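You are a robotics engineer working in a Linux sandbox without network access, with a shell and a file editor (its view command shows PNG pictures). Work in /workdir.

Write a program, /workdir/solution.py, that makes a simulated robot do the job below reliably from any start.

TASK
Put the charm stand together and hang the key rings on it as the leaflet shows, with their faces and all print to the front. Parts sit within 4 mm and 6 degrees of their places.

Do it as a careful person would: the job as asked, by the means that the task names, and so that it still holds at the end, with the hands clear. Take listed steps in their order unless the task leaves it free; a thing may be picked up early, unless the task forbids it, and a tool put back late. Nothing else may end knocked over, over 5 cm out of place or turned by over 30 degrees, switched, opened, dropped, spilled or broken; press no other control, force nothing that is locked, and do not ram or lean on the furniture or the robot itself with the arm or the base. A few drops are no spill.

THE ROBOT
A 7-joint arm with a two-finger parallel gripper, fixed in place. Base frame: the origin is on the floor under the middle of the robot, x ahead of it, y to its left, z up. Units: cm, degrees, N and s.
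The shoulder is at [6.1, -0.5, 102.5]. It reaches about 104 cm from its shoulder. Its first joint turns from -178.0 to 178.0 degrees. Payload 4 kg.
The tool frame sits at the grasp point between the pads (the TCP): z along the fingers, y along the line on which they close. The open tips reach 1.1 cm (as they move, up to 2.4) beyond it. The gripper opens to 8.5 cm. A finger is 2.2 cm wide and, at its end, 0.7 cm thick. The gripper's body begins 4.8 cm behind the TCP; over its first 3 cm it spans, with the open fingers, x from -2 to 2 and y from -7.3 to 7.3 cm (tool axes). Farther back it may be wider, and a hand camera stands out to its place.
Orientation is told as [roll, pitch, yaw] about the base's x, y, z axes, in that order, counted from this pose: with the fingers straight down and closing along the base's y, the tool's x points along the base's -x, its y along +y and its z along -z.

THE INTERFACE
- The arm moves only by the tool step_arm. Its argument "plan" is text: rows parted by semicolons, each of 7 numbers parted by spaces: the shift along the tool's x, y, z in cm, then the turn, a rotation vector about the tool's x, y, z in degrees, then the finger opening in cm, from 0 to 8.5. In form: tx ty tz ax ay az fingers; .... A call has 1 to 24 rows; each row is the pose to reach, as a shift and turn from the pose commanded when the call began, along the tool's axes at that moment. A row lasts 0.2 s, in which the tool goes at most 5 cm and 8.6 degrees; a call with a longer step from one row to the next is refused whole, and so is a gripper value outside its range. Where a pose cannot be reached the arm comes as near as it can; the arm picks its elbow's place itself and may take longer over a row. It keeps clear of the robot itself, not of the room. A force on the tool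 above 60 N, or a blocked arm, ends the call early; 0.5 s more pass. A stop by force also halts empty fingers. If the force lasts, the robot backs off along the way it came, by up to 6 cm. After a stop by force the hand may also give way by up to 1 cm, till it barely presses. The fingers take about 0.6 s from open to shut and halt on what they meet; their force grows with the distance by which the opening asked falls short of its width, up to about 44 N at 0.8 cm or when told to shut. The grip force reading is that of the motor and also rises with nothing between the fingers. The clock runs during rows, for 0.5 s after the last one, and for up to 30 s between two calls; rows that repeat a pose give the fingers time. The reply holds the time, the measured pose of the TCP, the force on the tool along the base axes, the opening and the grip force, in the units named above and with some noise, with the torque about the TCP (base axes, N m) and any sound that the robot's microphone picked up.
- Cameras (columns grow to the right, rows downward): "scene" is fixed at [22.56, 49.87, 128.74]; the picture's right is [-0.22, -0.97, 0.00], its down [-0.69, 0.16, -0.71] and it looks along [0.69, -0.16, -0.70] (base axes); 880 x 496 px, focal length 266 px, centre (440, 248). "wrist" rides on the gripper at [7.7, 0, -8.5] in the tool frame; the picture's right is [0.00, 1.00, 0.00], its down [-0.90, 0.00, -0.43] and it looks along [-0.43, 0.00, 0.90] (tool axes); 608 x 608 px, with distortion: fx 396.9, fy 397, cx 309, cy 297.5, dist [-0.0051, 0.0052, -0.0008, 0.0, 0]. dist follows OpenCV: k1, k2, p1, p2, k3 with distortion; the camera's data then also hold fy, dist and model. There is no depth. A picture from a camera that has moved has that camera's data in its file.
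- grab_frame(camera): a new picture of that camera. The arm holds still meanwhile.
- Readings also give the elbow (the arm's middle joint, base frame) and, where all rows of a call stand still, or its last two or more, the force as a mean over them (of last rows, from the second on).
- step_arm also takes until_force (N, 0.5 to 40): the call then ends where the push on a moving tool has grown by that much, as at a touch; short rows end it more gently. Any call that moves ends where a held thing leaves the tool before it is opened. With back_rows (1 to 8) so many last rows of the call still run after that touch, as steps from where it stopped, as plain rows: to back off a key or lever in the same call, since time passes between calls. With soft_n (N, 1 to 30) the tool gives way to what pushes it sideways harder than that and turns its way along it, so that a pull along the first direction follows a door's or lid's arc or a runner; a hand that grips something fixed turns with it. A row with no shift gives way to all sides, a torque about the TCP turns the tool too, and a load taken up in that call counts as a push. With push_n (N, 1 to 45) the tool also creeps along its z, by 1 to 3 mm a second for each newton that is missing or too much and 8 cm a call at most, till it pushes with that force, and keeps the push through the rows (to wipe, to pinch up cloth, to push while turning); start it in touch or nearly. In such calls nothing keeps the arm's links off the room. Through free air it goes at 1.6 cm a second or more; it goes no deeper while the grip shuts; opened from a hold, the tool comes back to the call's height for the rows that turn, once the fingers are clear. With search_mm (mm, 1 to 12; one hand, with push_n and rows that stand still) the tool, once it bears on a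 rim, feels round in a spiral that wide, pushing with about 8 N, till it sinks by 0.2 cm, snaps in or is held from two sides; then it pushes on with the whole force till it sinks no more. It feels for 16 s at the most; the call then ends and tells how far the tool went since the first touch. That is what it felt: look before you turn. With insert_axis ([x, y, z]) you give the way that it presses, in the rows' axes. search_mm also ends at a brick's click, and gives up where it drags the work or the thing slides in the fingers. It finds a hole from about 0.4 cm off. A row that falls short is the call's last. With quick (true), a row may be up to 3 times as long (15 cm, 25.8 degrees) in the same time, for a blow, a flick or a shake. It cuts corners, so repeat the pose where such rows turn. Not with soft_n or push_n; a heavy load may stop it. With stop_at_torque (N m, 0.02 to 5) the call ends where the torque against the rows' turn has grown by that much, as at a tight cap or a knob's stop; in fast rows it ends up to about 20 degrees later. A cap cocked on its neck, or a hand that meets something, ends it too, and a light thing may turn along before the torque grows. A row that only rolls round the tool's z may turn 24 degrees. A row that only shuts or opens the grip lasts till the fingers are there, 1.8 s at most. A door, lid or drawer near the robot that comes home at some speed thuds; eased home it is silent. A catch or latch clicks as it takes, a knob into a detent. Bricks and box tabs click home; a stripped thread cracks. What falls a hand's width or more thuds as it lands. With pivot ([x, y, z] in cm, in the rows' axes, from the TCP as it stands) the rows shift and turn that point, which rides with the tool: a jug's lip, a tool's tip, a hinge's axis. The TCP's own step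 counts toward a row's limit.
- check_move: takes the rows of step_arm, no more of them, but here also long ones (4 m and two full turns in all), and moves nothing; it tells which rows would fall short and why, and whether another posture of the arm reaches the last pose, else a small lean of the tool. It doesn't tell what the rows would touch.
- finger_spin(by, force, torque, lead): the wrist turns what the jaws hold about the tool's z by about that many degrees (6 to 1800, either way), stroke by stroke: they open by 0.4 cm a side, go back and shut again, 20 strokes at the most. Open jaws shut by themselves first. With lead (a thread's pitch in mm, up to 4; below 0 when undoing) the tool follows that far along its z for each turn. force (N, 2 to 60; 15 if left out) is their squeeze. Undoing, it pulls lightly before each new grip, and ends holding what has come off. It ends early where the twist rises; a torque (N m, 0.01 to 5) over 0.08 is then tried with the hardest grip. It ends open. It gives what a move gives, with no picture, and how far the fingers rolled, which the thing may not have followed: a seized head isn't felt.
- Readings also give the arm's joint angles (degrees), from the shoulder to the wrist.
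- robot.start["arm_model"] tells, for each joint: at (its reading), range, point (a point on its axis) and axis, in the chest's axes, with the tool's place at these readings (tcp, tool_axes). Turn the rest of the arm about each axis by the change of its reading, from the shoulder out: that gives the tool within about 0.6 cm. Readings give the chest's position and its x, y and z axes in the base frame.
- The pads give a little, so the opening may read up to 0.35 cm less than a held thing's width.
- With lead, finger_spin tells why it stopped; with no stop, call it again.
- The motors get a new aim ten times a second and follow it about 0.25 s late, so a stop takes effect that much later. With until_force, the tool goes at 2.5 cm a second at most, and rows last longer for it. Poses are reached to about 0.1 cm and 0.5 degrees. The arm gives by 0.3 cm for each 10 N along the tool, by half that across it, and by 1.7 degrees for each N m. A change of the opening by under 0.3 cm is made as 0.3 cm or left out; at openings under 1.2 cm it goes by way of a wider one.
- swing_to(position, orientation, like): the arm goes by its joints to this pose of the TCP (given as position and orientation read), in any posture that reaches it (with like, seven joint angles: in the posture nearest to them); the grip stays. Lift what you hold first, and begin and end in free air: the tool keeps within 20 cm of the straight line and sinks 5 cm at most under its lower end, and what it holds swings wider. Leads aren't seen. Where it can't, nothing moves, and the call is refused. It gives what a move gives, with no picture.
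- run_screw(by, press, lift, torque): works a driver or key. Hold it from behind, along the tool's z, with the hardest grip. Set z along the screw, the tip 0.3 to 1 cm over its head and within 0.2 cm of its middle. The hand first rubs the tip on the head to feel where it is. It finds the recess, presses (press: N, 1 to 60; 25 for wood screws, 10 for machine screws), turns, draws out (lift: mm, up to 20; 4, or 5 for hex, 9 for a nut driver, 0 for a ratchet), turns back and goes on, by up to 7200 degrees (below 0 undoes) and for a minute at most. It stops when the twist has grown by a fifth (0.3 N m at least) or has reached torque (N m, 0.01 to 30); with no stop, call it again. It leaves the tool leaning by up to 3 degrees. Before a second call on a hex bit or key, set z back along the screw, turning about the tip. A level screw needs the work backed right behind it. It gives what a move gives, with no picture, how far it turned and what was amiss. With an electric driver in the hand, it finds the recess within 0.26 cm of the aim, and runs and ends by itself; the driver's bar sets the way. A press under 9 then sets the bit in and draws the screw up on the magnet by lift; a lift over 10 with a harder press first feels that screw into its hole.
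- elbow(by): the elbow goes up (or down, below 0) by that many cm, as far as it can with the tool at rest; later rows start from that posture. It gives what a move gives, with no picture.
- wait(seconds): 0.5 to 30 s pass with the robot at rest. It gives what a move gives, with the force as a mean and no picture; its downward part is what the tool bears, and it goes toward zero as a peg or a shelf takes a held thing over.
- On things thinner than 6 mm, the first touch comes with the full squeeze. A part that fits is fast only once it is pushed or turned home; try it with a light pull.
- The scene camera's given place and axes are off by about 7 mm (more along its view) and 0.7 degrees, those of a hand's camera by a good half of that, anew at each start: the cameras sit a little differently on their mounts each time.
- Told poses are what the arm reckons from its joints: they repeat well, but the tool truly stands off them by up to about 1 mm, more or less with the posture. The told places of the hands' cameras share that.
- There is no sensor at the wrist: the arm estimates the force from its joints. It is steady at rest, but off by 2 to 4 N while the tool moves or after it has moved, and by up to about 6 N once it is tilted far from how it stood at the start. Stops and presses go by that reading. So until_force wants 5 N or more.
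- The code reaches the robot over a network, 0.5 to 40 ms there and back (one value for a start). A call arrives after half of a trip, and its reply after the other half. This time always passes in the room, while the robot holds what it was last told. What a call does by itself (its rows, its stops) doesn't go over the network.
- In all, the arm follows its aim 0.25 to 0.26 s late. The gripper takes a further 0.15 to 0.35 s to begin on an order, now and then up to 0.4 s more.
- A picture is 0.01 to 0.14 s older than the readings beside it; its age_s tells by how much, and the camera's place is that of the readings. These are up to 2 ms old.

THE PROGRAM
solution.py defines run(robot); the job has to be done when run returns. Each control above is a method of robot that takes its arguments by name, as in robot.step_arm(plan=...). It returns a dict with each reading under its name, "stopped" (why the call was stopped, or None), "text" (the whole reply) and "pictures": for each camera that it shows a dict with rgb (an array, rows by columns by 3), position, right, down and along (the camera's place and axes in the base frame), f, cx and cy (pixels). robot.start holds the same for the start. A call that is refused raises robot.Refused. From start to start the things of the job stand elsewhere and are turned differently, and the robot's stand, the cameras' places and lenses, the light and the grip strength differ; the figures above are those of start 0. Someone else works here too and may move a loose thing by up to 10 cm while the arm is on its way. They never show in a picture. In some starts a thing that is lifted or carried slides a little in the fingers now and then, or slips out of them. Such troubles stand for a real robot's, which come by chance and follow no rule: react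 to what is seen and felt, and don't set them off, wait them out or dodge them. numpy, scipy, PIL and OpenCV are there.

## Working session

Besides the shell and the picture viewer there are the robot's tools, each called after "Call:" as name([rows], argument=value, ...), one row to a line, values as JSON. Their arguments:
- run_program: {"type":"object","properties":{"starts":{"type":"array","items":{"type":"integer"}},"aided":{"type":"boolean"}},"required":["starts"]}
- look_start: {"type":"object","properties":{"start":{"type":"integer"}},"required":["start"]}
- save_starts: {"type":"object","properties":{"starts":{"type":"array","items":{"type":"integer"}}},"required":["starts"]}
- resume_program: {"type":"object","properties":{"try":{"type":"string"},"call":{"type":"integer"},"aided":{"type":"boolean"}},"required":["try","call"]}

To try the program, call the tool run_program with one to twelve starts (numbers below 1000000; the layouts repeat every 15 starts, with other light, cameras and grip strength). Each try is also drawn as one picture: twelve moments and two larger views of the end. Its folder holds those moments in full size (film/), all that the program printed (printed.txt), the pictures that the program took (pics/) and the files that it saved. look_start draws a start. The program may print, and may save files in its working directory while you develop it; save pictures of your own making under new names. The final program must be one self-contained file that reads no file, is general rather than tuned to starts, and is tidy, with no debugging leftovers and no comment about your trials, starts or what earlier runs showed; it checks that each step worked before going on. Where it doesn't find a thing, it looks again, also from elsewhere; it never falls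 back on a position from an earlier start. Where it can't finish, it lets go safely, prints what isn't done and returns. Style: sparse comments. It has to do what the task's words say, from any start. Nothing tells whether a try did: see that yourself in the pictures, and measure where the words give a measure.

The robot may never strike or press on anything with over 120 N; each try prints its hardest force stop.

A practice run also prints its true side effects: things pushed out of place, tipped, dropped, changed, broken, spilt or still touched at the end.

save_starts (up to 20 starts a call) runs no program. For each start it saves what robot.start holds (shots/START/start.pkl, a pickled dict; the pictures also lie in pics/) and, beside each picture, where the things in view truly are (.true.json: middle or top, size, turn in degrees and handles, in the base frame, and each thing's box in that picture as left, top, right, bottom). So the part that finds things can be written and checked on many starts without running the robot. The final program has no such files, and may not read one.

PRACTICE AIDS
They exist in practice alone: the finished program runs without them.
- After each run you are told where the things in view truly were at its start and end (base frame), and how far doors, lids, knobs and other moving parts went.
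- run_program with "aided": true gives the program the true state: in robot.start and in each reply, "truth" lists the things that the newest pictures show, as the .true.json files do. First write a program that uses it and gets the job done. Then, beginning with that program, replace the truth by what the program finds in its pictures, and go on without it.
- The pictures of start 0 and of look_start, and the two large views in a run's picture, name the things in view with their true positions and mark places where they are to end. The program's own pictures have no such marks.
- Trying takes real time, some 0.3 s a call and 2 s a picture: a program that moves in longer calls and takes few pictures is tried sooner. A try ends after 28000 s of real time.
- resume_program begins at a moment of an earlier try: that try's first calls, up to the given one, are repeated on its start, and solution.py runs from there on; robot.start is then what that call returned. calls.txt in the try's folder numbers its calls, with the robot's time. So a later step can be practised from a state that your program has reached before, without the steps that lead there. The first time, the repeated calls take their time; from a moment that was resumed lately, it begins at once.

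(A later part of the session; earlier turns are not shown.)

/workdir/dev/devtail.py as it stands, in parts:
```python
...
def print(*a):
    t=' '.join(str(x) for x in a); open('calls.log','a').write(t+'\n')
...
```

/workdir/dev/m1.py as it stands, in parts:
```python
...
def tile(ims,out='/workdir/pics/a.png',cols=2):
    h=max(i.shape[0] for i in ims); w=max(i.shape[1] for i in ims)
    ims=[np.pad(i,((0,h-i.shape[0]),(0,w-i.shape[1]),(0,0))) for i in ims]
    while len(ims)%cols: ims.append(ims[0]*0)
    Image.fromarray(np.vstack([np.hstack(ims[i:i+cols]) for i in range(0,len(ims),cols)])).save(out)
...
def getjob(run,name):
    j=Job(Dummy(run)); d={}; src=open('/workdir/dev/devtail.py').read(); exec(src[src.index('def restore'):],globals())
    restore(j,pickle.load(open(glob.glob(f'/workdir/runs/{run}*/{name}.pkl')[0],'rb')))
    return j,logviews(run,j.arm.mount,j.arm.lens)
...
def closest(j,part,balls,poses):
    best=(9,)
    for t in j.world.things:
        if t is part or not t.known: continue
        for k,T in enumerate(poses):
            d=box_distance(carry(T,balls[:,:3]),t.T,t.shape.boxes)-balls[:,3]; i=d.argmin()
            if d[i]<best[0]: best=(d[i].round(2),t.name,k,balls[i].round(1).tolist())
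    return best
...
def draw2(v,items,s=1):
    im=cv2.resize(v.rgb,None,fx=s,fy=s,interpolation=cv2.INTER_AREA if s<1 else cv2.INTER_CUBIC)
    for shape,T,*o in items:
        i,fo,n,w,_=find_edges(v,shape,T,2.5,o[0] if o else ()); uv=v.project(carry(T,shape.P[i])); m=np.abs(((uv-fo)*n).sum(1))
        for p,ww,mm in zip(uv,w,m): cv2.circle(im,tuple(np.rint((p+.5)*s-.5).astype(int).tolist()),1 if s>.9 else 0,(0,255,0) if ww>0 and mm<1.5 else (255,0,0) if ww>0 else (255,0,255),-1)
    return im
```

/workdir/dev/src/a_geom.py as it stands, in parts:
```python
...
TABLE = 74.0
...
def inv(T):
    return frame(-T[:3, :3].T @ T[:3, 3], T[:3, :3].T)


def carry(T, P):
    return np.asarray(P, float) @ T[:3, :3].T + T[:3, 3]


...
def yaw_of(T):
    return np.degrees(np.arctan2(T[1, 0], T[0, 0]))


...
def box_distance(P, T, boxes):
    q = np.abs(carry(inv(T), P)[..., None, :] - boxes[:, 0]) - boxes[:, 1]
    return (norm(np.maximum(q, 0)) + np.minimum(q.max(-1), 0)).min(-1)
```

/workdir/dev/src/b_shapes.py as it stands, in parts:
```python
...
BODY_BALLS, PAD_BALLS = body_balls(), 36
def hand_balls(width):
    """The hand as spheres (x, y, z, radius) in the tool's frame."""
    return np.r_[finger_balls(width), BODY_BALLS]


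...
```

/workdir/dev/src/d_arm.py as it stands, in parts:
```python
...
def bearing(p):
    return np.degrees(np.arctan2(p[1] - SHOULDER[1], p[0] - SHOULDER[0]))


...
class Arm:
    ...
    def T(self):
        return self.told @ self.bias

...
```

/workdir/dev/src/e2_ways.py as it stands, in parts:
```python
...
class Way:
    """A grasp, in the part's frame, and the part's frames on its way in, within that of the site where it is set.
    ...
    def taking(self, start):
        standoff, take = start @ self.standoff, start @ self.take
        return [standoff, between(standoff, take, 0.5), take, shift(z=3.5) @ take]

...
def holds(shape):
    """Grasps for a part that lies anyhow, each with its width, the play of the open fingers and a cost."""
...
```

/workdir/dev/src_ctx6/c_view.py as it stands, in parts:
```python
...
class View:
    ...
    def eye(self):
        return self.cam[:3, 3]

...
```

```bash
cd /workdir && cat dev/src/c_view.py dev/src/c2_find.py dev/src/e3_drag.py
```

```text
# ---------------------------------------------------------------- pictures

DOWNWARD = np.diag([-1.0, 1.0, -1.0])


def tool_frame(reading):
    R = Rotation.from_euler('xyz', reading['orientation'], degrees=True).as_matrix()
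    return frame(reading['position'], R @ DOWNWARD)


class View:
    """A picture with its camera. `mount` is the camera's true frame within its told one."""

    def __init__(self, pic, tool, width, mount=None):
        u, _, vt = np.linalg.svd(np.array([pic['right'], pic['down'], pic['along']], float).T)
        self.told = frame(pic['position'], u @ vt)
        self.tool, self.width = tool, width
        self.f = np.array([pic['f'], pic.get('fy', pic['f'])])
        self.centre = np.array([pic['cx'], pic['cy']])
        self.dist = np.asarray(pic.get('dist', np.zeros(5)), float)
        self.rgb = np.ascontiguousarray(pic['rgb'][..., :3])
        self.smooth = cv2.GaussianBlur(self.rgb.astype(np.float32), (0, 0), 0.6)
        self.size = np.array(self.rgb.shape[1::-1])
        self.cast = np.ones(3, np.float32)
        self.remount(np.eye(4) if mount is None else mount)

    def remount(self, mount):
        self.mount = mount
        self.hand = hand_depth(self)

    def unmasked(self):
        """The picture for looking at what is between the pads, which they don't hide."""
        view = copy.copy(self)
        view.hand = np.full_like(self.hand, 1e4)
        return view

    @property
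    def cam(self):
        return self.told @ self.mount

    @property
    def eye(self):
        return self.cam[:3, 3]

    def pixels(self, Q):
        """Pixels of points given in the camera's frame."""
        z = np.maximum(Q[..., 2], 1e-3)
        x, y = np.clip(Q[..., 0] / z, -3, 3), np.clip(Q[..., 1] / z, -3, 3)
        k1, k2, p1, p2, k3 = self.dist[:5]
        r = np.minimum(x * x + y * y, 2.0)
        g = 1 + r * (k1 + r * (k2 + r * k3))
        uv = np.stack([x * g + 2 * p1 * x * y + p2 * (r + 2 * x * x),
                       y * g + p1 * (r + 2 * y * y) + 2 * p2 * x * y], -1)
        return uv * self.f + self.centre + PIXEL_ORIGIN

    def project(self, P):
        return self.pixels(carry(inv(self.cam), P))

    def rays(self, uv):
        uv = np.asarray(uv, float)
        Q = np.concatenate([(uv - self.centre) / self.f, np.ones(uv.shape[:-1] + (1,))], -1)
        for _ in range(2):
            Q[..., :2] += (uv - self.pixels(Q)) / self.f
        return Q @ self.cam[:3, :3].T

    def on_level(self, uv, z):
        d = self.rays(uv)
        return self.eye + d * (z - self.eye[2]) / np.minimum(d[..., 2:], -1e-3)

    def open_at(self, uv, depth=1e3):
        """Which pixels lie in the picture and, at that depth, are not behind the hand."""
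        inside = ((uv > 3) & (uv < self.size - 4)).all(-1)
        ij = np.clip(np.rint(uv), 0, self.size - 1).astype(int)
        return inside & (self.hand[ij[..., 1], ij[..., 0]] > depth)

    def sample(self, uv, image=None):
        image = self.smooth if image is None else image
        grid = uv.reshape(uv.shape[0], -1, 2).astype(np.float32)
        out = cv2.remap(image, grid[..., 0], grid[..., 1], cv2.INTER_LINEAR, borderMode=cv2.BORDER_REPLICATE)
        return out.reshape(uv.shape[:-1] + image.shape[2:])


def in_sight(view, shape, T, others):
    """The visible edge samples: their indices, pixels, directions, spacings in pixels and depths."""
    P = carry(T, shape.P)
    uv = view.project(P)
    along = view.project(P + 0.05 * shape.T @ T[:3, :3].T) - uv
    step = norm(along) / 0.05 * shape.pitch
    depth = (P - view.eye) @ view.cam[:3, 2]
    ok = (view.open_at(uv, depth) | shape.on_hand) & (step > 0.4) & (depth > 1)
    for U, boxes in [(T, shape.boxes), *others]:
        if len(boxes) and ok.any():
            ok[ok] = ~blocked(view.eye, P[ok], U, boxes)
    t = along[ok] / norm(along[ok])[:, None]
    return np.flatnonzero(ok), uv[ok], t, step[ok], depth[ok]


def sweep(view, shape, T, moves, others=()):
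    """How well the shape lies on the picture's edges after each of the moves, from 0 to 1."""
    i, _, t, step, depth = in_sight(view, shape, T, others)
    if not len(i):
        return np.zeros(len(moves))
    n = t[:, ::-1] * (-1, 1)
    uv = view.project(np.einsum('mab,nb->mna', moves[:, :3, :3], carry(T, shape.P[i])) + moves[:, None, :3, 3])
    uv += n * (shape.R[i] * view.f[0] / depth)[:, None]
    a, b = (np.log(view.sample(uv + 2 * side * n) + 20) for side in (-1, 1))
    contrast = np.abs(a - b).max(2) * view.open_at(uv, depth)
    weight = np.minimum(step / 2.5, 1) / np.maximum(np.bincount(shape.edge[i])[shape.edge[i]], 3) ** 0.75
    return (contrast / (contrast + 0.12)) @ weight / weight.sum()


def find_edges(view, shape, T, reach, others=()):
    """Looks across each visible edge sample for the picture's edge.

    Gives the samples' indices, the pixels found, the normals, and how plainly each was and could be seen."""
    i, uv, t, step, depth = in_sight(view, shape, T, others)
    if not len(i):
        return i, np.zeros((0, 2)), np.zeros((0, 2)), np.zeros(0), np.zeros(0)
    n = t[:, ::-1] * (-1, 1)
    dark = np.sign(((view.project(carry(T, shape.P[i] + 0.05 * shape.D[i])) - uv) * n).sum(1))
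    flank = n * (shape.R[i] * view.f[0] / depth)[:, None]
    uv = uv + flank
    s = np.arange(-reach - 2, reach + 2.01, 0.5)
    grid = uv[:, None, None] + s[:, None, None] * n[:, None, None] + np.array([-1.0, 0, 1])[:, None] * t[:, None, None]
    colour = view.sample(grid).mean(2)
    slope = (colour[:, 2:] - colour[:, :-2]) / (40 + colour[:, 1:-1].mean(2, keepdims=True)) * 100
    light = slope.mean(2)
    strength = np.sqrt(light ** 2 + 4 * ((slope - light[..., None]) ** 2).mean(2))
    strength[light * dark[:, None] > 0] = 0
    s = s[2:-2]
    a, b, c = strength[:, :-2], strength[:, 1:-1], strength[:, 2:]
    score = np.where((b >= a) & (b > c) & (b > 2.0), np.sqrt(b) / (1 + (s / (0.6 * reach)) ** 2), 0)
    k, row = score.argmax(1), np.arange(len(i))
    a, b, c = a[row, k], b[row, k], c[row, k]
    found = uv + n * (s[k] + 0.25 * (a - c) / np.minimum(a - 2 * b + c, -1e-6))[:, None]
    weight = (score[row, k] > 0) * (view.open_at(found, depth) | shape.on_hand) * np.minimum(b / 6, 1)

    # Parallel edges of the shape that nearly coincide in the picture can't be told apart.
    d = uv[:, None] - uv[None]
    across, lengthwise = np.abs((d * n[:, None]).sum(2)), np.abs((d * t[:, None]).sum(2))
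    twin = (across < 2.5) & (lengthwise < step[:, None]) & (np.abs(t @ t.T) > 0.9)
    twin &= shape.edge[i][:, None] != shape.edge[i]
    worth = np.minimum(step / 2.5, 1) * np.where(twin.any(1), 0.15, 1.0)
    return i, found - flank, n, weight * worth, worth


class Fit:
    """Fits parameters x so that shapes lie on the edges of pictures.

    `scene(x)` lists (view, shape, the shape's frame, the camera's frame, others that hide it).
    `spread` is how far each parameter is expected to lie from zero."""

    def __init__(self, scene, spread, reaches=(6, 4, 2.5, 2), start=None):
        spread = np.asarray(spread, float)
        self.x = np.zeros(len(spread)) if start is None else np.array(start, float)
        for reach in reaches:
            self.matches = [find_edges(v, s, v.cam @ inv(cam) @ T, reach, others)
                            for v, s, T, cam, others in scene(self.x)]
            weight = np.concatenate([m[3] for m in self.matches])
            r = self.misses(scene, self.x)
            J = np.stack([(self.misses(scene, self.x + 1e-3 * e) - r) * 1e3 for e in np.eye(len(spread))], 1)
            d = np.zeros(len(spread))
            for soft in np.geomspace(0.8, 0.22, 6) * reach:
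                w = weight / (1 + ((r + J @ d) / soft) ** 2) ** 2
                H = J.T @ (J * w[:, None]) + np.diag(1 / spread ** 2)
                d = -np.linalg.solve(H, J.T @ (w * r) + (self.x / spread ** 2))
            self.x = self.x + d
        self.doubt = np.sqrt(np.diag(np.linalg.inv(H)))

        # The share of the visible edges that were found in place; a long edge counts little more than a short one.
        worth, slack = [], []
        for (v, s, T, cam, _), (i, *_, plain) in zip(scene(self.x), self.matches):
            worth.append(plain / np.sqrt(np.maximum(np.bincount(s.edge[i], plain)[s.edge[i]], 3)))
            slack.append(np.clip(0.06 * v.f[0] / norm(carry(T, s.P[i]) - cam[:3, 3]), 1, 2.5))
        worth = np.concatenate(worth)
        worth, miss = worth * (weight > 0) / (worth.sum() + 0.1), np.abs(r + J @ d) / np.concatenate(slack)
        self.seen, self.share, self.snugness = len(miss), worth @ (miss < 1), worth @ (1 / (1 + 4 * miss ** 2))

    def misses(self, scene, x):
        return np.concatenate([((v.pixels(carry(inv(cam) @ T, s.P[i])) - found) * n).sum(1)
                               for (v, s, T, cam, _), (i, found, n, *_) in zip(scene(x), self.matches)])


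# ---------------------------------------------------------------- finding things

HUES = {'orange': (8, 32), 'yellow': (36, 62), 'green': (95, 158), 'teal': (158, 190), 'blue': (198, 235),
        'pink': (318, 353), 'red': (340, 368)}


def settle(views, shape, T, spread=(1, 1, 0.1, 0.01, 0.01, 4), reaches=(9, 6, 4, 2.5, 2.5), others=(), axes=None):
    """The frame near T in which the shape fits the pictures best, and that fit.

    `spread` counts along and about `axes`, by default the room's at T's origin."""
    axes = frame(T[:3, 3]) if axes is None else axes
    within = inv(axes) @ T
    fit = Fit(lambda x: [(v, shape, axes @ nudge(x) @ within, v.cam, others) for v in views], spread, reaches)
    return axes @ nudge(fit.x) @ within, fit


def steps_grid(**spans):
    """All steps with these shifts (x, y, z) and turns (a, b, c)."""
    return np.array(list(itertools.product(*[spans.get(name, [0.0]) for name in 'xyzabc'])))


def hunt(views, shape, T, spread, steps, others=(), axes=None, enough=1.0):
    """Like `settle`, but also from the most promising of the steps along and about the axes."""
    axes = frame(T[:3, 3]) if axes is None else axes
    found = [settle(views, shape, T, spread, (6, 4, 2.5, 2.5), others, axes)]
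    if found[0][1].share >= enough:
        return found[0]
    moves = np.tile(np.eye(4), (len(steps), 1, 1))
    moves[:, :3, :3], moves[:, :3, 3] = Rotation.from_rotvec(steps[:, 3:], degrees=True).as_matrix(), steps[:, :3]
    moves = axes @ moves @ inv(axes)
    score = np.concatenate([sum(sweep(v, shape, T, part, others) for v in views)
                            for part in np.array_split(moves, len(moves) // 800 + 1)])
    for _ in range(min(10, len(steps))):
        k = score.argmax()
        score[norm((steps - steps[k]) / (0.25, 0.25, 0.25, 2, 2, 2)) < 1] = 0
        found.append(settle(views, shape, moves[k] @ T, spread, (6, 4, 2.5, 2.5), others, moves[k] @ axes))

    def worth(U, fit):
        toll = np.abs(gap(axes, U @ inv(T) @ axes)) @ (0.06, 0.06, 0.025, 0.006, 0.006, 0.006)
        return fit.snugness * (fit.seen > 0.4 * found[0][1].seen) - toll

    return max(found, key=lambda f: worth(*f))


def tinted(view, colour, least=0.4):
    """Where the picture has that strong colour."""
    h, s, v = cv2.split(cv2.cvtColor(view.smooth / 255 / view.cast, cv2.COLOR_RGB2HSV))
    lo, hi = HUES[colour]
    return (((h - lo) % 360 <= hi - lo) & (s > least) & (v > 0.08)).astype(np.float32)


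class Plan:
    """Level maps of what pictures show, as seen from above."""

    def __init__(self, views, middle=(56, 18), radius=64, cell=0.3):
        self.views, self.cell = views, cell
        self.size = cv2.getOptimalDFTSize(int(2 * radius / cell))
        self.corner = np.array(middle[:2]) - cell * self.size / 2
        self.grid = self.corner + cell * np.moveaxis(np.mgrid[:self.size, :self.size], 0, -1)
        self.spectra = {}

    def mean(self, z, layer):
        """The mean over the pictures of `layer(view, pixels)` at that height."""
        total, count = 0, 0
        for v in self.views:
            uv = v.project(np.dstack([self.grid, np.full(self.grid.shape[:2], z)]))
            seen = cv2.erode(v.open_at(uv).astype(np.uint8), np.ones((3, 3)))
            total, count = total + layer(v, uv) * seen, count + seen
        return total / np.maximum(count, 1)

    @staticmethod
    def grain(view, uv):
        """Edges as complex numbers: twice their normal's angle, with a length from 0 to 1."""
        c = np.log(view.sample(uv) + 12)
        c = 2.5 * c - 1.5 * c.mean(2, keepdims=True)
        g = (cv2.Scharr(c, -1, 0, 1) + 1j * cv2.Scharr(c, -1, 1, 0)) / 32
        return (g * g).mean(2) / ((np.abs(g) ** 2).mean(2) + 0.06 ** 2)

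    def spectrum(self, z):
        if z not in self.spectra:
            self.spectra[z] = fft.fft2(self.mean(z, self.grain).astype(np.complex64))
        return self.spectra[z]

    def peaks(self, score, count, apart=2.0):
        score, out = score.copy(), []
        for _ in range(count):
            i = np.unravel_index(score.argmax(), score.shape)
            out.append((score[i], self.grid[i]))
            cv2.circle(score, (int(i[1]), int(i[0])), int(apart / self.cell), -9, -1)
        return out

    def guesses(self, shape, rest, yaws, count, where=1.0):
        """Likely frames of a shape that stands as in `rest`, but shifted and turned, by its upper edges."""
        P, T = carry(rest, shape.P), shape.T @ rest[:3, :3].T
        top = (np.abs(T[:, 2]) < 0.1) & ~blocked(rest[:3, 3] + 1e4 * Z, P + 0.1 * Z, rest, shape.boxes, 0.02)
        P, T = P[top], T[top]
        spot = (P[:, 0] - rest[0, 3] + 1j * (P[:, 1] - rest[1, 3])) / self.cell
        sense = -(T[:, 0] + 1j * T[:, 1]) ** 2
        weight = 1 - 0.5 * (sense * sense.mean().conj()).real
        levels = np.round(P[:, 2] / 0.3) * 0.3
        found = []
        for yaw in yaws:
            spin, total = np.exp(1j * np.radians(yaw)), 0
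            for z in np.unique(levels):
                at, kernel = spot[levels == z] * spin, np.zeros((self.size, self.size), np.complex64)
                np.add.at(kernel, (np.rint(at.real).astype(int), np.rint(at.imag).astype(int)),
                          (weight * sense)[levels == z] * spin ** 2)
                total = total + self.spectrum(z) * fft.fft2(kernel).conj()
            score = fft.ifft2(total).real / weight.sum() * where
            found += [(s, frame((*xy, rest[2, 3]), turn(Z * yaw) @ rest[:3, :3])) for s, xy in self.peaks(score, 3)]
        kept = []
        for s, T in sorted(found, key=lambda f: -f[0]):
            if len(kept) < count and all(norm(gap(T, U)[:3]) > 2 or norm(gap(T, U)[3:]) > 12 for U in kept):
                kept.append(T)
        return kept


def best_fit(views, shape, guesses, least, others=()):
    """The frame that fits best among those near the guesses, or None."""
    fits = [settle(views, shape, T, reaches=(6, 4, 2.5), others=others) for T in guesses]
    fits = [(fit.share, T) for T, fit in fits if fit.seen > 0.2 * len(shape.P) and fit.share > least]
    return settle(views, shape, max(fits, key=lambda f: f[0])[1], others=others)[0] if fits else None


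def both_ways(frames):
    return [T @ frame(R=turn(Z * a)) for T in frames for a in (0, 180)]


def lens_shift(views, pads, lens):
    """The shift of the camera from `lens` (its frame on the tool) that puts the pads on their edges."""
    light = [cv2.GaussianBlur(np.log(v.smooth.mean(2) + 20), (0, 0), 1.5) for v in views]
    slope = np.mean([np.clip(np.stack(np.gradient(m)[::-1], -1), -0.08, 0.08) for m in light], 0)
    span = np.arange(-1.4, 1.41, 0.07)
    shifts = np.stack(np.meshgrid(span, span, 1.3 * span[::2]), -1).reshape(-1, 1, 3)
    view, Q = views[0], carry(inv(lens), pads.P)
    along = view.pixels(carry(inv(lens), pads.P + 0.05 * pads.T)) - view.pixels(Q)
    n = along[:, ::-1] * (-1, 1) / norm(along)[:, None]
    n *= -np.sign(((view.pixels(carry(inv(lens), pads.P + 0.05 * pads.D)) - view.pixels(Q)) * n).sum(1))[:, None]
    uv = view.pixels(Q - shifts).transpose(1, 0, 2)
    score = np.concatenate([(view.sample(part, slope) * n[:, None]).sum(2) for part in np.array_split(uv, 4, 1)], 1)
    return shifts[sum(score[pads.edge == e].mean(0) for e in np.unique(pads.edge)).argmax(), 0]


def calibrate(views):
    """Finds how the camera truly sits from the base and the open finger pads.

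    Gives the camera's frame within its told one and, unless the base isn't seen, within the true tool frame."""
    pads = pad_shape(views[0].width)
    lens = LENS @ nudge(np.mean([gap(LENS, inv(v.tool) @ v.told) for v in views], 0))

    def scene(base, x):
        T = base @ nudge([x[9], x[10], x[11], 0, 0, x[12]])
        return [item for v in views for item in ((v, pads, v.told @ inv(lens) @ frame(x[6:9]), v.told @ nudge(x), ()),
                                                 (v, BASE, T, v.told @ nudge(x), ()))]

    start = np.r_[lens_shift(views, pads, lens), np.zeros(10)]
    for v in views:
        v.remount(nudge(start))
    spread = [0.6] * 3 + [0.5] * 3 + [0.02] * 3 + [1, 1, 0.1, 2]
    fits = [Fit(lambda x: scene(T, x), spread, (10, 8, 6, 4, 2.5, 2), start)
            for T in both_ways(Plan(views).guesses(BASE, flat(0, 0, 0), range(0, 180, 2), 2))]
    fit = max(fits, key=lambda f: f.share)
    if fit.share < 0.65:
        return np.eye(4), None
    for v in views:
        v.remount(nudge(fit.x))
    return nudge(fit.x), frame(-fit.x[6:9]) @ lens @ nudge(fit.x)


# ---------------------------------------------------------------- sliding the base round
# One finger goes into a slot, the other outside the base's end.

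WALL, WALL_OPENING, WALL_DEPTH = 1.82, 2.5, 0.55
WALL_GRASPS = [pinch((end * (13.5 - WALL / 2), 2.5, BASE_TOP), azimuth, 10, WALL, WALL_DEPTH)
               for end in (-1, 1) for azimuth in (90, -90)]


class Slides:
    """The cheapest ways to slide the base to each place (yaw, x, y) of a grid round where it is."""

    def __init__(self, base, solids):
        self.solids, self.maps, self.middle = solids, {}, base[:2, 3]
        span = np.arange(-15.0, 15.1)
        self.places = np.stack(np.meshgrid(yaw_of(base) + np.arange(0, 360, 5), base[0, 3] + span, base[1, 3] + span,
                                           indexing='ij'), -1)
        feet = [carry(T, boxes[:, 0] + boxes[:, 1] * (x, y, -1)) for T, boxes in [*solids, (base, BASE.boxes)]
                for x in (-1, 1) for y in (-1, 1)]
        self.fence = ConvexHull(np.concatenate(feet)[:, :2]).equations
        self.room = self.base_room(self.places)
        self.start = (0, len(span) // 2, len(span) // 2)
        self.least = min(0.7, self.room[self.start] - 0.05)
        toll = np.array([self.toll(self.places, grasp, self.room) for grasp in WALL_GRASPS])
        node = np.arange(toll.size).reshape(toll.shape)
        links = [(node, np.roll(node, 1, 1), 1.3)] + [(node, np.roll(node, k, 0), 0) for k in (1, 2)]
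        links += [(node[:, :, 1:], node[:, :, :-1], 1), (node[..., 1:], node[..., :-1], 1),
                  (node[:, :, 1:, 1:], node[:, :, :-1, :-1], 1.4), (node[:, :, 1:, :-1], node[:, :, :-1, 1:], 1.4)]
        edges = []
        for a, b, length in links:
            both = toll.flat[a.ravel()] + toll.flat[b.ravel()]
            cost = both * length / 2 if length else both + 30
            edges.append(np.c_[a.ravel(), b.ravel(), cost][np.isfinite(cost)])
        a, b, cost = np.concatenate(edges).T
        graph = sparse.csr_matrix((cost, (a.astype(int), b.astype(int))), (toll.size, toll.size))
        cost, self.before, _ = dijkstra(graph, False, node[(slice(None), *self.start)], True, min_only=True)
        self.costs = cost.reshape(toll.shape)

    @staticmethod
    def spot(places, p):
        """Where a point of the base comes to, as x + iy."""
        return places[..., 1] + 1j * places[..., 2] + np.exp(1j * np.radians(places[..., 0])) * (p[0] + 1j * p[1])

    def distance(self, places, p):
        level = round(p[2])
        if level not in self.maps:
            grid = self.middle + np.moveaxis(np.mgrid[-45:45:0.4, -45:45:0.4], 0, -1)
            P = np.dstack([grid, np.full(grid.shape[:2], TABLE + level)])
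            self.maps[level] = np.min([box_distance(P, T, boxes) for T, boxes in self.solids], 0)
            if level <= 1:
                inside = -(grid @ self.fence[:, :2].T + self.fence[:, 2]).max(2)
                self.maps[level] = np.minimum(self.maps[level], inside + 4)
        at = (self.spot(places, p) - self.middle @ (1, 1j) + 45.2 + 45.2j) / 0.4
        return self.maps[level][at.real.astype(int).clip(0, 224), at.imag.astype(int).clip(0, 224)]

    def base_room(self, places):
        rim = [(x, y, 1) for x in np.linspace(-13.5, 13.5, 19) for y in (-8.5, 8.5)]
        rim += [(x, y, 1) for x in (-13.5, 13.5) for y in np.linspace(-7, 7, 10)]
        return np.min([self.distance(places, p) for p in rim], 0)

    def toll(self, places, grasp, room):
        """The cost of a centimetre there with that grasp; infinite where it can't be."""
        balls = [(0, y, z, r) for z, side, r in ((0.5, 1.8, 1.2), (-3, 3.5, 1.8), (-6.5, 5, 2.1)) for y in (-side, side)]
        balls += [(0, 0, -z, 4) for z in (10, 14, 18, 22)] + [(8.2, 0, -9.6, 2), (-4.9, 0, -10, 2), (5.7, 0, -15, 5)]
        hand = np.min([self.distance(places, carry(grasp, b[:3])) - b[3] for b in balls], 0)
        wrist = self.spot(places, carry(grasp, -WRIST_BACK * Z)) - SHOULDER[:2] @ (1, 1j)
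        facing = self.spot(places * (1, 0, 0), grasp[:3, 0])
        free = (room > self.least) & (hand > 0.6) & (np.abs(wrist) < REACH[1] - 1)
        free &= np.abs(np.angle(facing / wrist, deg=True)) < 140
        return np.where(free, 1 + (2 / np.maximum(np.minimum(room, hand), 0.4)) ** 2, np.inf)

    def goals(self, count):
        """Grid indices of places with the front half to the robot, from where the top can be reached."""
        radial = self.spot(self.places, (0, 0)) - SHOULDER[:2] @ (1, 1j)
        skew = wrap(self.places[..., 0] + 90 - np.angle(radial, deg=True))
        top = self.spot(self.places, (-22, 6.6)) - SHOULDER[:2] @ (1, 1j)
        cost = 0.15 * self.costs.min(0) + ((skew - 38) / 6) ** 2 + np.maximum(np.abs(top) - 62, 0) ** 2
        cost += 8 * np.maximum(2.5 - self.room, 0) + np.maximum(58 - np.abs(radial), 0) ** 2
        for _ in range(count):
            best = np.unravel_index(cost.argmin(), cost.shape)
            if np.isfinite(cost[best]):
                yield best
                d = self.places - self.places[best]
                cost[np.hypot(norm(d[..., 1:]), wrap(d[..., 0]) / 3) < 3.5] = np.inf

    def frame(self, index):
        yaw, x, y = self.places[index]
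        return flat(x, y, yaw)

    def legs(self, goal):
        """For each grasp on the way to the goal: that grasp and the base's frames."""
        nodes = [np.ravel_multi_index((self.costs[(slice(None), *goal)].argmin(), *goal), self.costs.shape)]
        while self.before[nodes[0]] >= 0:
            nodes.insert(0, self.before[nodes[0]])
        legs = []
        for mode, cells in itertools.groupby(zip(*np.unravel_index(nodes, self.costs.shape)), lambda cell: cell[0]):
            path = np.array([self.places[cell[1:]] for cell in cells])
            path[:, 0] = np.unwrap(path[:, 0], period=360)
            for _ in range(3):
                path[1:-1] = (path[:-2] + 2 * path[1:-1] + path[2:]) / 4
            if len(path) > 1:
                legs.append((WALL_GRASPS[mode], [flat(x, y, yaw) for yaw, x, y in path]))
        return legs
```

```bash
cd /workdir && cat dev/m1.py dev/lg.py dev/ed.py dev/score.py; ls runs | tail -20; ls runs/029*
```

```text
import sys,pickle,glob,json,time
sys.path.insert(0,'/workdir/dev')
for _f in sorted(glob.glob('/workdir/dev/src/*.py'),key=lambda f:f.split('/')[-1].replace('2_','z').replace('3_','zz')): exec(compile(open(_f).read(),_f,'exec'))
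np.set_printoptions(suppress=True,linewidth=200)
from PIL import Image
def load(run,i,mount=None): return View(pickle.load(open(f'/workdir/runs/{run}/v{i}.pkl','rb'))['pictures']['wrist'],np.eye(4),8.5,mount)
def edge_offsets(items,shape,reach=2.5):
    rows={}
    for v,T,others in items:
        i,found,n,w,_=find_edges(v,shape,T,reach,others)
        if not len(i): continue
        f=lambda d:((v.project(carry(T,shape.P[i]+d))-found)*n).sum(1)
        r=f(0); J=np.stack([(f(e*1e-3)-r)*1e3 for e in np.eye(3)],1)
        for k,e in enumerate(shape.edge[i]): rows.setdefault(e,[]).append((*J[k],r[k],w[k]))
    for e in sorted(rows):
        a=np.array(rows[e]); J,r,w0=a[:,:3],a[:,3],a[:,4]; d=np.zeros(3)
        if w0.sum()<3: continue
        for s in (2,1,.7,.5,.5):
            w=w0/(1+((r+J@d)/s)**2)**2; H=J.T@(J*w[:,None])+np.eye(3)*30; d=-np.linalg.solve(H,J.T@(w*r))
        P=shape.P[shape.edge==e]; sd=np.sqrt(np.diag(np.linalg.inv(H)))
        print(e,'mid',P.mean(0).round(2),'dir',shape.T[shape.edge==e][0].round(1),'->',(P.mean(0)+d).round(3),'sd',sd.round(2),int(w.sum()))
def draw(v,items,scale=2,crop=None,found=False):
    im=cv2.resize(v.rgb,None,fx=scale,fy=scale,interpolation=cv2.INTER_CUBIC)
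    for shape,T,*o in items:
        i,fo,n,w,_=find_edges(v,shape,T,2.5,o[0] if o else ())
        uv=v.project(carry(T,shape.P[i]))
        for p,q,ww in zip(uv,fo,w):
            p=(p+.5)*scale-.5
            cv2.circle(im,(int(round(p[0])),int(round(p[1]))),1 if scale>1.4 else 0,(0,255,0) if ww>0 else (255,0,255),-1)
    if crop is not None:
        uv=np.concatenate([v.project(carry(T,s.P)) for s,T,*o in items]); lo=np.clip(uv.min(0)-crop,0,607)*scale; hi=np.clip(uv.max(0)+crop,0,608)*scale
        im=im[int(lo[1]):int(hi[1]),int(lo[0]):int(hi[0])]
    return im
def tile(ims,out='/workdir/pics/a.png',cols=2):
    h=max(i.shape[0] for i in ims); w=max(i.shape[1] for i in ims)
    ims=[np.pad(i,((0,h-i.shape[0]),(0,w-i.shape[1]),(0,0))) for i in ims]
    while len(ims)%cols: ims.append(ims[0]*0)
    Image.fromarray(np.vstack([np.hstack(ims[i:i+cols]) for i in range(0,len(ims),cols)])).save(out)
def small(v,n,label=None):
    im=cv2.resize(getattr(v,'rgb',v),(n,n),interpolation=cv2.INTER_AREA)
    if label is not None: cv2.putText(im,str(label),(3,15),0,.5,(255,255,0))
    return im
def getlog(run): return pickle.load(open(glob.glob(f'/workdir/runs/{run}*/log.pkl')[0],'rb'))
def logviews(run,mount=None,lens=None):
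    L=getlog(run); out={}; last=L[0][2]
    for i,(n,k,r) in enumerate(L):
        if n=='grab_frame' and k['camera']=='wrist':
            v=View(r['pictures']['wrist'],tool_frame(last),last['width'],mount); v.truth=r.get('truth'); out[i]=v
            if lens is not None: v.tool=v.cam@inv(lens); v.remount(mount)
        elif 'position' in r: last=r
    return out
class Dummy:
    def __init__(s,run): s.start=getlog(run)[0][2]
def getjob(run,name):
    j=Job(Dummy(run)); d={}; src=open('/workdir/dev/devtail.py').read(); exec(src[src.index('def restore'):],globals())
    restore(j,pickle.load(open(glob.glob(f'/workdir/runs/{run}*/{name}.pkl')[0],'rb')))
    return j,logviews(run,j.arm.mount,j.arm.lens)
RUNS={0:'005_start0',1:'005_start1/.',14:'007_start14',**{i:f'006_start{i}' for i in range(2,14)}}
RUNS[1]='005_start1'
def truth(i):
    T={}
    for c in ['scene','wrist']:
        for t in json.load(open(f'/workdir/shots/{i}/pics/000_{c}.true.json'))['things']: T[(t['name'],tuple(t['centre']))]=t
    return list(T.values())
def ortho(v,T,U,W,ur,wr,s=40,O=(0,0,0)):
    u=np.arange(ur[0],ur[1],1/s); w=np.arange(wr[1],wr[0],-1/s)
    uv=v.project(carry(T,np.array(O)+u[None,:,None]*U+w[:,None,None]*W)).astype(np.float32)
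    im=cv2.remap(v.rgb,uv[...,0],uv[...,1],cv2.INTER_CUBIC).copy()
    for a in np.arange(np.ceil(ur[0]),ur[1],1):
        for b in np.arange(np.ceil(wr[0]),wr[1],1):
            cv2.circle(im,(int(round((a-ur[0])*s)),int(round((wr[1]-b)*s))),1,(0,255,255),-1)
        cv2.putText(im,'%g'%a,(int((a-ur[0])*s)-5,im.shape[0]-3),0,.35,(0,255,0))
    for b in np.arange(np.ceil(wr[0]),wr[1],1): cv2.putText(im,'%g'%b,(0,int((wr[1]-b)*s)+4),0,.35,(0,255,0))
    return im
def layout(i):
    j=Job(Dummy(RUNS[i]))
    for t,l in zip(j.world.things,pickle.load(open(f'/workdir/dev/world{i}.pkl','rb'))): t.local=l
    for c,k in zip(j.charms,'orange orange green green yellow blue yellow blue'.split()): c.colour=k
    return j
def closest(j,part,balls,poses):
    best=(9,)
    for t in j.world.things:
        if t is part or not t.known: continue
        for k,T in enumerate(poses):
            d=box_distance(carry(T,balls[:,:3]),t.T,t.shape.boxes)-balls[:,3]; i=d.argmin()
            if d[i]<best[0]: best=(d[i].round(2),t.name,k,balls[i].round(1).tolist())
    return best
def why(j,part,way):
    tk,st=way_poses(way,part.T,j.base.T)
    return 'reach %.1f %.1f'%(min(map(reach_margin,tk)),min(map(reach_margin,st))),closest(j,part,hand_balls(way.opening)[PAD_BALLS:],tk),closest(j,part,hand_balls(way.width+.4)[PAD_BALLS:],st),closest(j,part,hand_balls(way.opening)[:PAD_BALLS],tk)[:2],closest(j,part,hand_balls(way.width+.4)[:PAD_BALLS],st)[:2]
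tilt_of=lambda T: round(np.degrees(np.arccos(-T[2,2])))
def track(run,lo=0,hi=9999):
    L=getlog(run); C=tool_frame(L[0][2])
    for i,(n,k,r) in enumerate(L[1:],1):
        if 'position' not in r: continue
        T=tool_frame(r)
        if n=='step_arm':
            rows=np.array([list(map(float,x.split())) for x in k['plan'].split(';')]); C=C@nudge(rows[-1][:6])
            d=gap(C,T)
            if lo<=i<=hi: print(i,len(rows),(C[:3,:3]@d[:3]).round(2),(C[:3,:3]@d[3:]).round(2),np.round(r['joint angles']).astype(int),r['stopped'] or '')
        if n!='step_arm' or r['stopped'] or 'push_n' in k or 'reach' in r['text']: C=T

def draw2(v,items,s=1):
    im=cv2.resize(v.rgb,None,fx=s,fy=s,interpolation=cv2.INTER_AREA if s<1 else cv2.INTER_CUBIC)
    for shape,T,*o in items:
        i,fo,n,w,_=find_edges(v,shape,T,2.5,o[0] if o else ()); uv=v.project(carry(T,shape.P[i])); m=np.abs(((uv-fo)*n).sum(1))
        for p,ww,mm in zip(uv,w,m): cv2.circle(im,tuple(np.rint((p+.5)*s-.5).astype(int).tolist()),1 if s>.9 else 0,(0,255,0) if ww>0 and mm<1.5 else (255,0,0) if ww>0 else (255,0,255),-1)
    return im
# condensed log: python3 dev/lg.py 029 [regex of extra lines]
import sys,glob,re
for d in sorted(glob.glob(f'/workdir/runs/{sys.argv[1]}*'),key=lambda s:int(s.split('start')[1])):
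    print('==',d.split('/')[-1]); n=0; last=''; on='-a' in sys.argv; offs=0
    for l in open(d+'/calls.log').read().split('\n'):
        l=re.sub(' +',' ',l)
        m=re.match(r' #(\d+)',l)
        if m: n=m.group(1)
        if l.startswith(('!','TROUBLE','SLID')): on=True
        if l.startswith('off'): offs+=1; lo=l; continue
        keep=l.startswith(('STEP','!','TROUBLE','RELAY','located','fallen','Stopped','Not in','The stand','SLID','DONE')) or (len(sys.argv)>2 and sys.argv[2]!='-a' and re.search(sys.argv[2],l)) or (not m and l.startswith((' File','  ','Trace')) or 'Error' in l)
        if l.startswith('! DROP') or l.startswith('TROUBLE the load sl'): keep='DROP' in l and 'INJECT' not in last
        if keep and on and l!=last:
            if offs>2: print('   ',offs,'offs',lo)
            offs=0; print(' ',n,l[:200]); last=l
def edit(f,*pairs):
    s=open('/workdir/dev/src/'+f).read()
    for a,b in zip(pairs[::2],pairs[1::2]):
        assert s.count(a)==1,(f,a,s.count(a)); s=s.replace(a,b)
    open('/workdir/dev/src/'+f,'w').write(s)
# true end offsets in the base's frame (aided runs): python3 dev/score.py 021 [-v]
exec(open('/workdir/dev/m1.py').read())
PL=[('panel',P@shift(z=10.95)) for P in PANEL_PLACES]+[('rail',P@shift(0,-1.35,1.6)) for P in BOARD_PLACES[:2]]+[('header',BOARD_PLACES[2]@shift(z=3.9))]
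PL+=[(c+' clay',P@shift(z=1.1)) for c,P in DISH_PLACES.items()]+[('price tag',TAG_PLACE@shift(z=2.1))]+[(c+(' cat' if i<4 else ' bear'),P@shift(z=2.93)) for i,(c,P) in enumerate(CHARM_PLACES)]
def offsets(truth):
    b=[t for t in truth if 'base' in t['name']][0]; out=[]
    yaw=b['yaw']; ps=[t['centre'] for t in truth if 'panel' in t['name']]
    if len(ps)==2:
        d=np.subtract(*ps); y2=np.degrees(np.arctan2(d[1],d[0])); y2=yaw+(y2-yaw+90)%180-90
        if abs(y2-yaw)<1: yaw=(yaw+y2)/2
    B=flat(*b['centre'][:2],yaw)
    for n,P in PL:
        c=[t for t in truth if n in t['name']]
        if not c: out.append((n,None)); continue
        t=min(c,key=lambda t:norm(carry(inv(B),t['centre'])-P[:3,3]))
        out.append((n,np.r_[carry(inv(B),t['centre'])-P[:3,3],0 if 'clay' in n else wrap(t['yaw']-yaw),t['tilt']]))
    return out
if __name__=='__main__':
  for d in sorted(glob.glob(f'/workdir/runs/{sys.argv[1]}*'),key=lambda s:int(s.split('start')[1])):
    L=pickle.load(open(d+'/log.pkl','rb')); print(d.split('/')[-1])
    sc=[i for i,(n,k,r) in enumerate(L) if n=='grab_frame' and k['camera']=='scene']
    for i in (sc if '-a' in sys.argv else sc[-1:]):
        print('  ',i,'; '.join('%s %s'%(n,'?' if e is None else ' '.join('%.2g'%v for v in e.round(2))) for k,(n,e) in enumerate(offsets(L[i][2]['truth'])) if (e is None or ('-v' in sys.argv and k>7) or norm(e[:3])>.3 or abs(e[3:]).max()>3.5) and (e is None or norm(e[:3])<4 or i==sc[-1])))
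025_start130
026_start131
026_start132
026_start133
026_start134
026_start135
026_start136
026_start137
026_start138
026_start139
026_start140
026_start141
026_start142
027_start134
027_start138
028_start0
029_start143
029_start144
029_start145
029_start146
runs/029_start143:
L0.pkl
L1.pkl
L2.pkl
L3.pkl
calls.log
calls.txt
end.pkl
film
film.png
log.pkl
pics
printed.txt
solution.py

runs/029_start144:
L0.pkl
calls.log
calls.txt
end.pkl
film
film.png
log.pkl
pics
printed.txt
solution.py

runs/029_start145:
L0.pkl
calls.log
calls.txt
end.pkl
film
film.png
log.pkl
pics
printed.txt
solution.py

runs/029_start146:
L0.pkl
L1.pkl
calls.log
calls.txt
end.pkl
film
film.png
log.pkl
pics
printed.txt
solution.py
```

```bash
cd /workdir && cat > dev/t60.py <<'EOF'
exec(open('/workdir/dev/m1.py').read())
import collections
def state(run,name):
    j,V=getjob(run,name); part=j.world.things[j.extra[0]]; return j,V,part
def why_take(j,part,hold):
    way=Way(*hold[:3],[],0); taking=way.taking(part.T); wide=hand_balls(way.opening)
    reach=min(map(reach_margin,taking))
    own=(box_distance(carry(way.grasp,BODY_BALLS[:,:3]),np.eye(4),part.shape.boxes)-BODY_BALLS[:,3]).min()
    tb=min((carry(T,wide[:,:3])[:,2]-wide[:,3]).min() for T in taking)-TABLE
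    return reach,own,tb,closest(j,part,wide[PAD_BALLS:],taking),closest(j,part,wide[:PAD_BALLS],taking)
if __name__=='__main__':
  ims=[]
  for run,name in (('029_start143','L1'),('029_start143','L2'),('029_start144','L0'),('029_start145','L0')):
    j,V,part=state(run,name); B=j.board_block.T
    print(run,name,part.name,carry(inv(B)@part.T,part.shape.middle).round(1),(inv(B)@part.T)[:3,:3].round(2).T.tolist(), 'block',B[:3,3].round(1),round(yaw_of(B)),round(bearing(B[:3,3])))
    rows=[]
    for hold in holds(part.shape):
        r=why_take(j,part,hold)
        if r[0]>0 and r[1]>0.3: rows.append((min(r[2],r[3][0],r[4][0]*8+1),hold,r))
    rows.sort(key=lambda r:-r[0])
    for s,h,r in rows[:5]: print('  ',round(s,2),h[1],carry(h[0],Z*2).round(1),h[0][:3,2].round(2),np.round(r[:3],1),r[3][:3],r[4][:3])
    n=[int(l.split()[-1]) for l in open(glob.glob(f'/workdir/runs/{run}/calls.log')[0]) if l.startswith('SAVED '+name)][0]
    v=V[max(i for i in V if i<=n)]; ims.append(draw2(v,[(part.shape,part.T)],.7))
  tile(ims,cols=4)
EOF
python3 dev/t60.py
```

```text
029_start143 L1 rail [-4.5 -9.6  1.9] [[1.0, -0.0, -0.01], [0.0, -0.74, 0.67], [-0.01, -0.67, -0.74]] block [47.3 54.8 73.9] 47 53
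   1.74 0.9 [-9.4  0.   0.9] [0.5  0.   0.87] [15.3  4.4  1.7] (np.float64(6.22), 'header', 1) (np.float64(3.51), 'base', 2)
   1.74 0.9 [-9.4  0.   0.9] [0.42 0.   0.91] [18.5  4.7  1.7] (np.float64(5.09), 'header', 2) (np.float64(3.52), 'base', 2)
   1.74 0.9 [-9.4  0.   0.8] [0.57 0.   0.82] [12.1  4.2  1.7] (np.float64(6.34), 'header', 2) (np.float64(3.5), 'base', 2)
   1.73 0.9 [-9.4  0.   1. ] [0.26 0.   0.97] [18.   5.2  1.7] (np.float64(3.51), 'header', 1) (np.float64(3.53), 'base', 2)
   1.73 0.9 [-9.4  0.   1. ] [0.26 0.   0.97] [18.   5.2  1.7] (np.float64(3.51), 'header', 1) (np.float64(3.53), 'base', 2)
029_start143 L2 rail [ -2.5 -27.3  24.2] [[0.23, -0.97, 0.0], [0.01, 0.0, -1.0], [0.97, 0.23, 0.01]] block [47.3 54.8 73.9] 47 53
   9 3.2 [ 0.1 -0.2  1.6] [0.26 0.97 0.  ] [ 0.   3.3 22.6] (9,) (np.float64(8.67), 'side panel', 2)
   7.78 3.2 [ 0.1 -0.4  1.6] [0.42 0.91 0.  ] [ 3.   3.  22.6] (np.float64(7.78), 'side panel', 2) (np.float64(8.72), 'side panel', 2)
   7.76 3.2 [ 0.1 -0.2  1.6] [ 0.26  0.97 -0.  ] [ 0.   3.3 22.6] (np.float64(7.76), 'side panel', 2) (np.float64(8.67), 'side panel', 2)
   7.25 3.2 [ 5.2 -0.5  1.6] [0.57 0.82 0.  ] [ 4.4  2.7 22.6] (np.float64(7.25), 'side panel', 2) (np.float64(3.96), 'side panel', 2)
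   6.78 3.2 [ 5.1 -0.4  1.6] [0.42 0.91 0.  ] [ 1.5  3.  22.6] (np.float64(6.78), 'side panel', 2) (np.float64(3.85), 'side panel', 2)
029_start144 L0 rail [-0.   3.7  2.4] [[1.0, -0.0, -0.0], [-0.0, -0.99, -0.14], [-0.0, 0.14, -0.99]] block [28.7 52.1 74.1] 44 66
   -0.38 0.9 [-0.   0.   1.3] [-0.  0.  1.] [14.7  5.4  2. ] (np.float64(-0.38), 'header', 2) (np.float64(0.28), 'rail holder', 2)
   -0.38 0.9 [0.  0.  1.3] [0. 0. 1.] [14.7  5.4  2. ] (np.float64(-0.38), 'header', 2) (np.float64(0.28), 'rail holder', 2)
   -0.38 0.9 [-5.   0.   1.3] [-0.  0.  1.] [19.2  5.4  2. ] (np.float64(-0.38), 'header', 2) (np.float64(0.65), 'rail holder', 2)
   -0.38 0.9 [-5.   0.   1.3] [0. 0. 1.] [19.2  5.4  2. ] (np.float64(-0.38), 'header', 2) (np.float64(0.65), 'rail holder', 2)
   -0.38 0.9 [-9.5  0.   1.3] [-0.  0.  1.] [22.4  5.4  2. ] (np.float64(-0.38), 'header', 2) (np.float64(1.15), 'header', 2)
029_start145 L0 rail [-1.2  0.2  3.5] [[-1.0, 0.0, 0.01], [-0.01, -0.73, -0.68], [0.0, -0.68, 0.73]] block [39.4 55.1 73.9] 43 59
   -0.01 3.2 [ 9.2 -0.6  1.6] [-0.82  0.57  0.  ] [15.2  3.9  0.2] (np.float64(-0.01), 'header', 3) (np.float64(1.42), 'header', 1)
   -0.19 0.9 [9.5 0.  1.9] [ 0.  0. -1.] [16.5  5.4  1.4] (np.float64(-0.19), 'rail', 2) (np.float64(0.49), 'rail', 2)
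   -0.19 0.9 [9.5 0.  1.9] [-0.  0. -1.] [16.5  5.4  1.4] (np.float64(-0.19), 'rail', 2) (np.float64(0.49), 'rail', 2)
   -0.2 0.9 [5.  0.  1.9] [ 0.  0. -1.] [15.   5.4  1.4] (np.float64(-0.2), 'rail', 2) (np.float64(0.48), 'rail', 2)
   -0.34 0.9 [9.4 0.  2.3] [-0.42  0.   -0.91] [10.8  4.7  1.5] (np.float64(-0.34), 'rail', 2) (np.float64(0.37), 'rail', 2)
```

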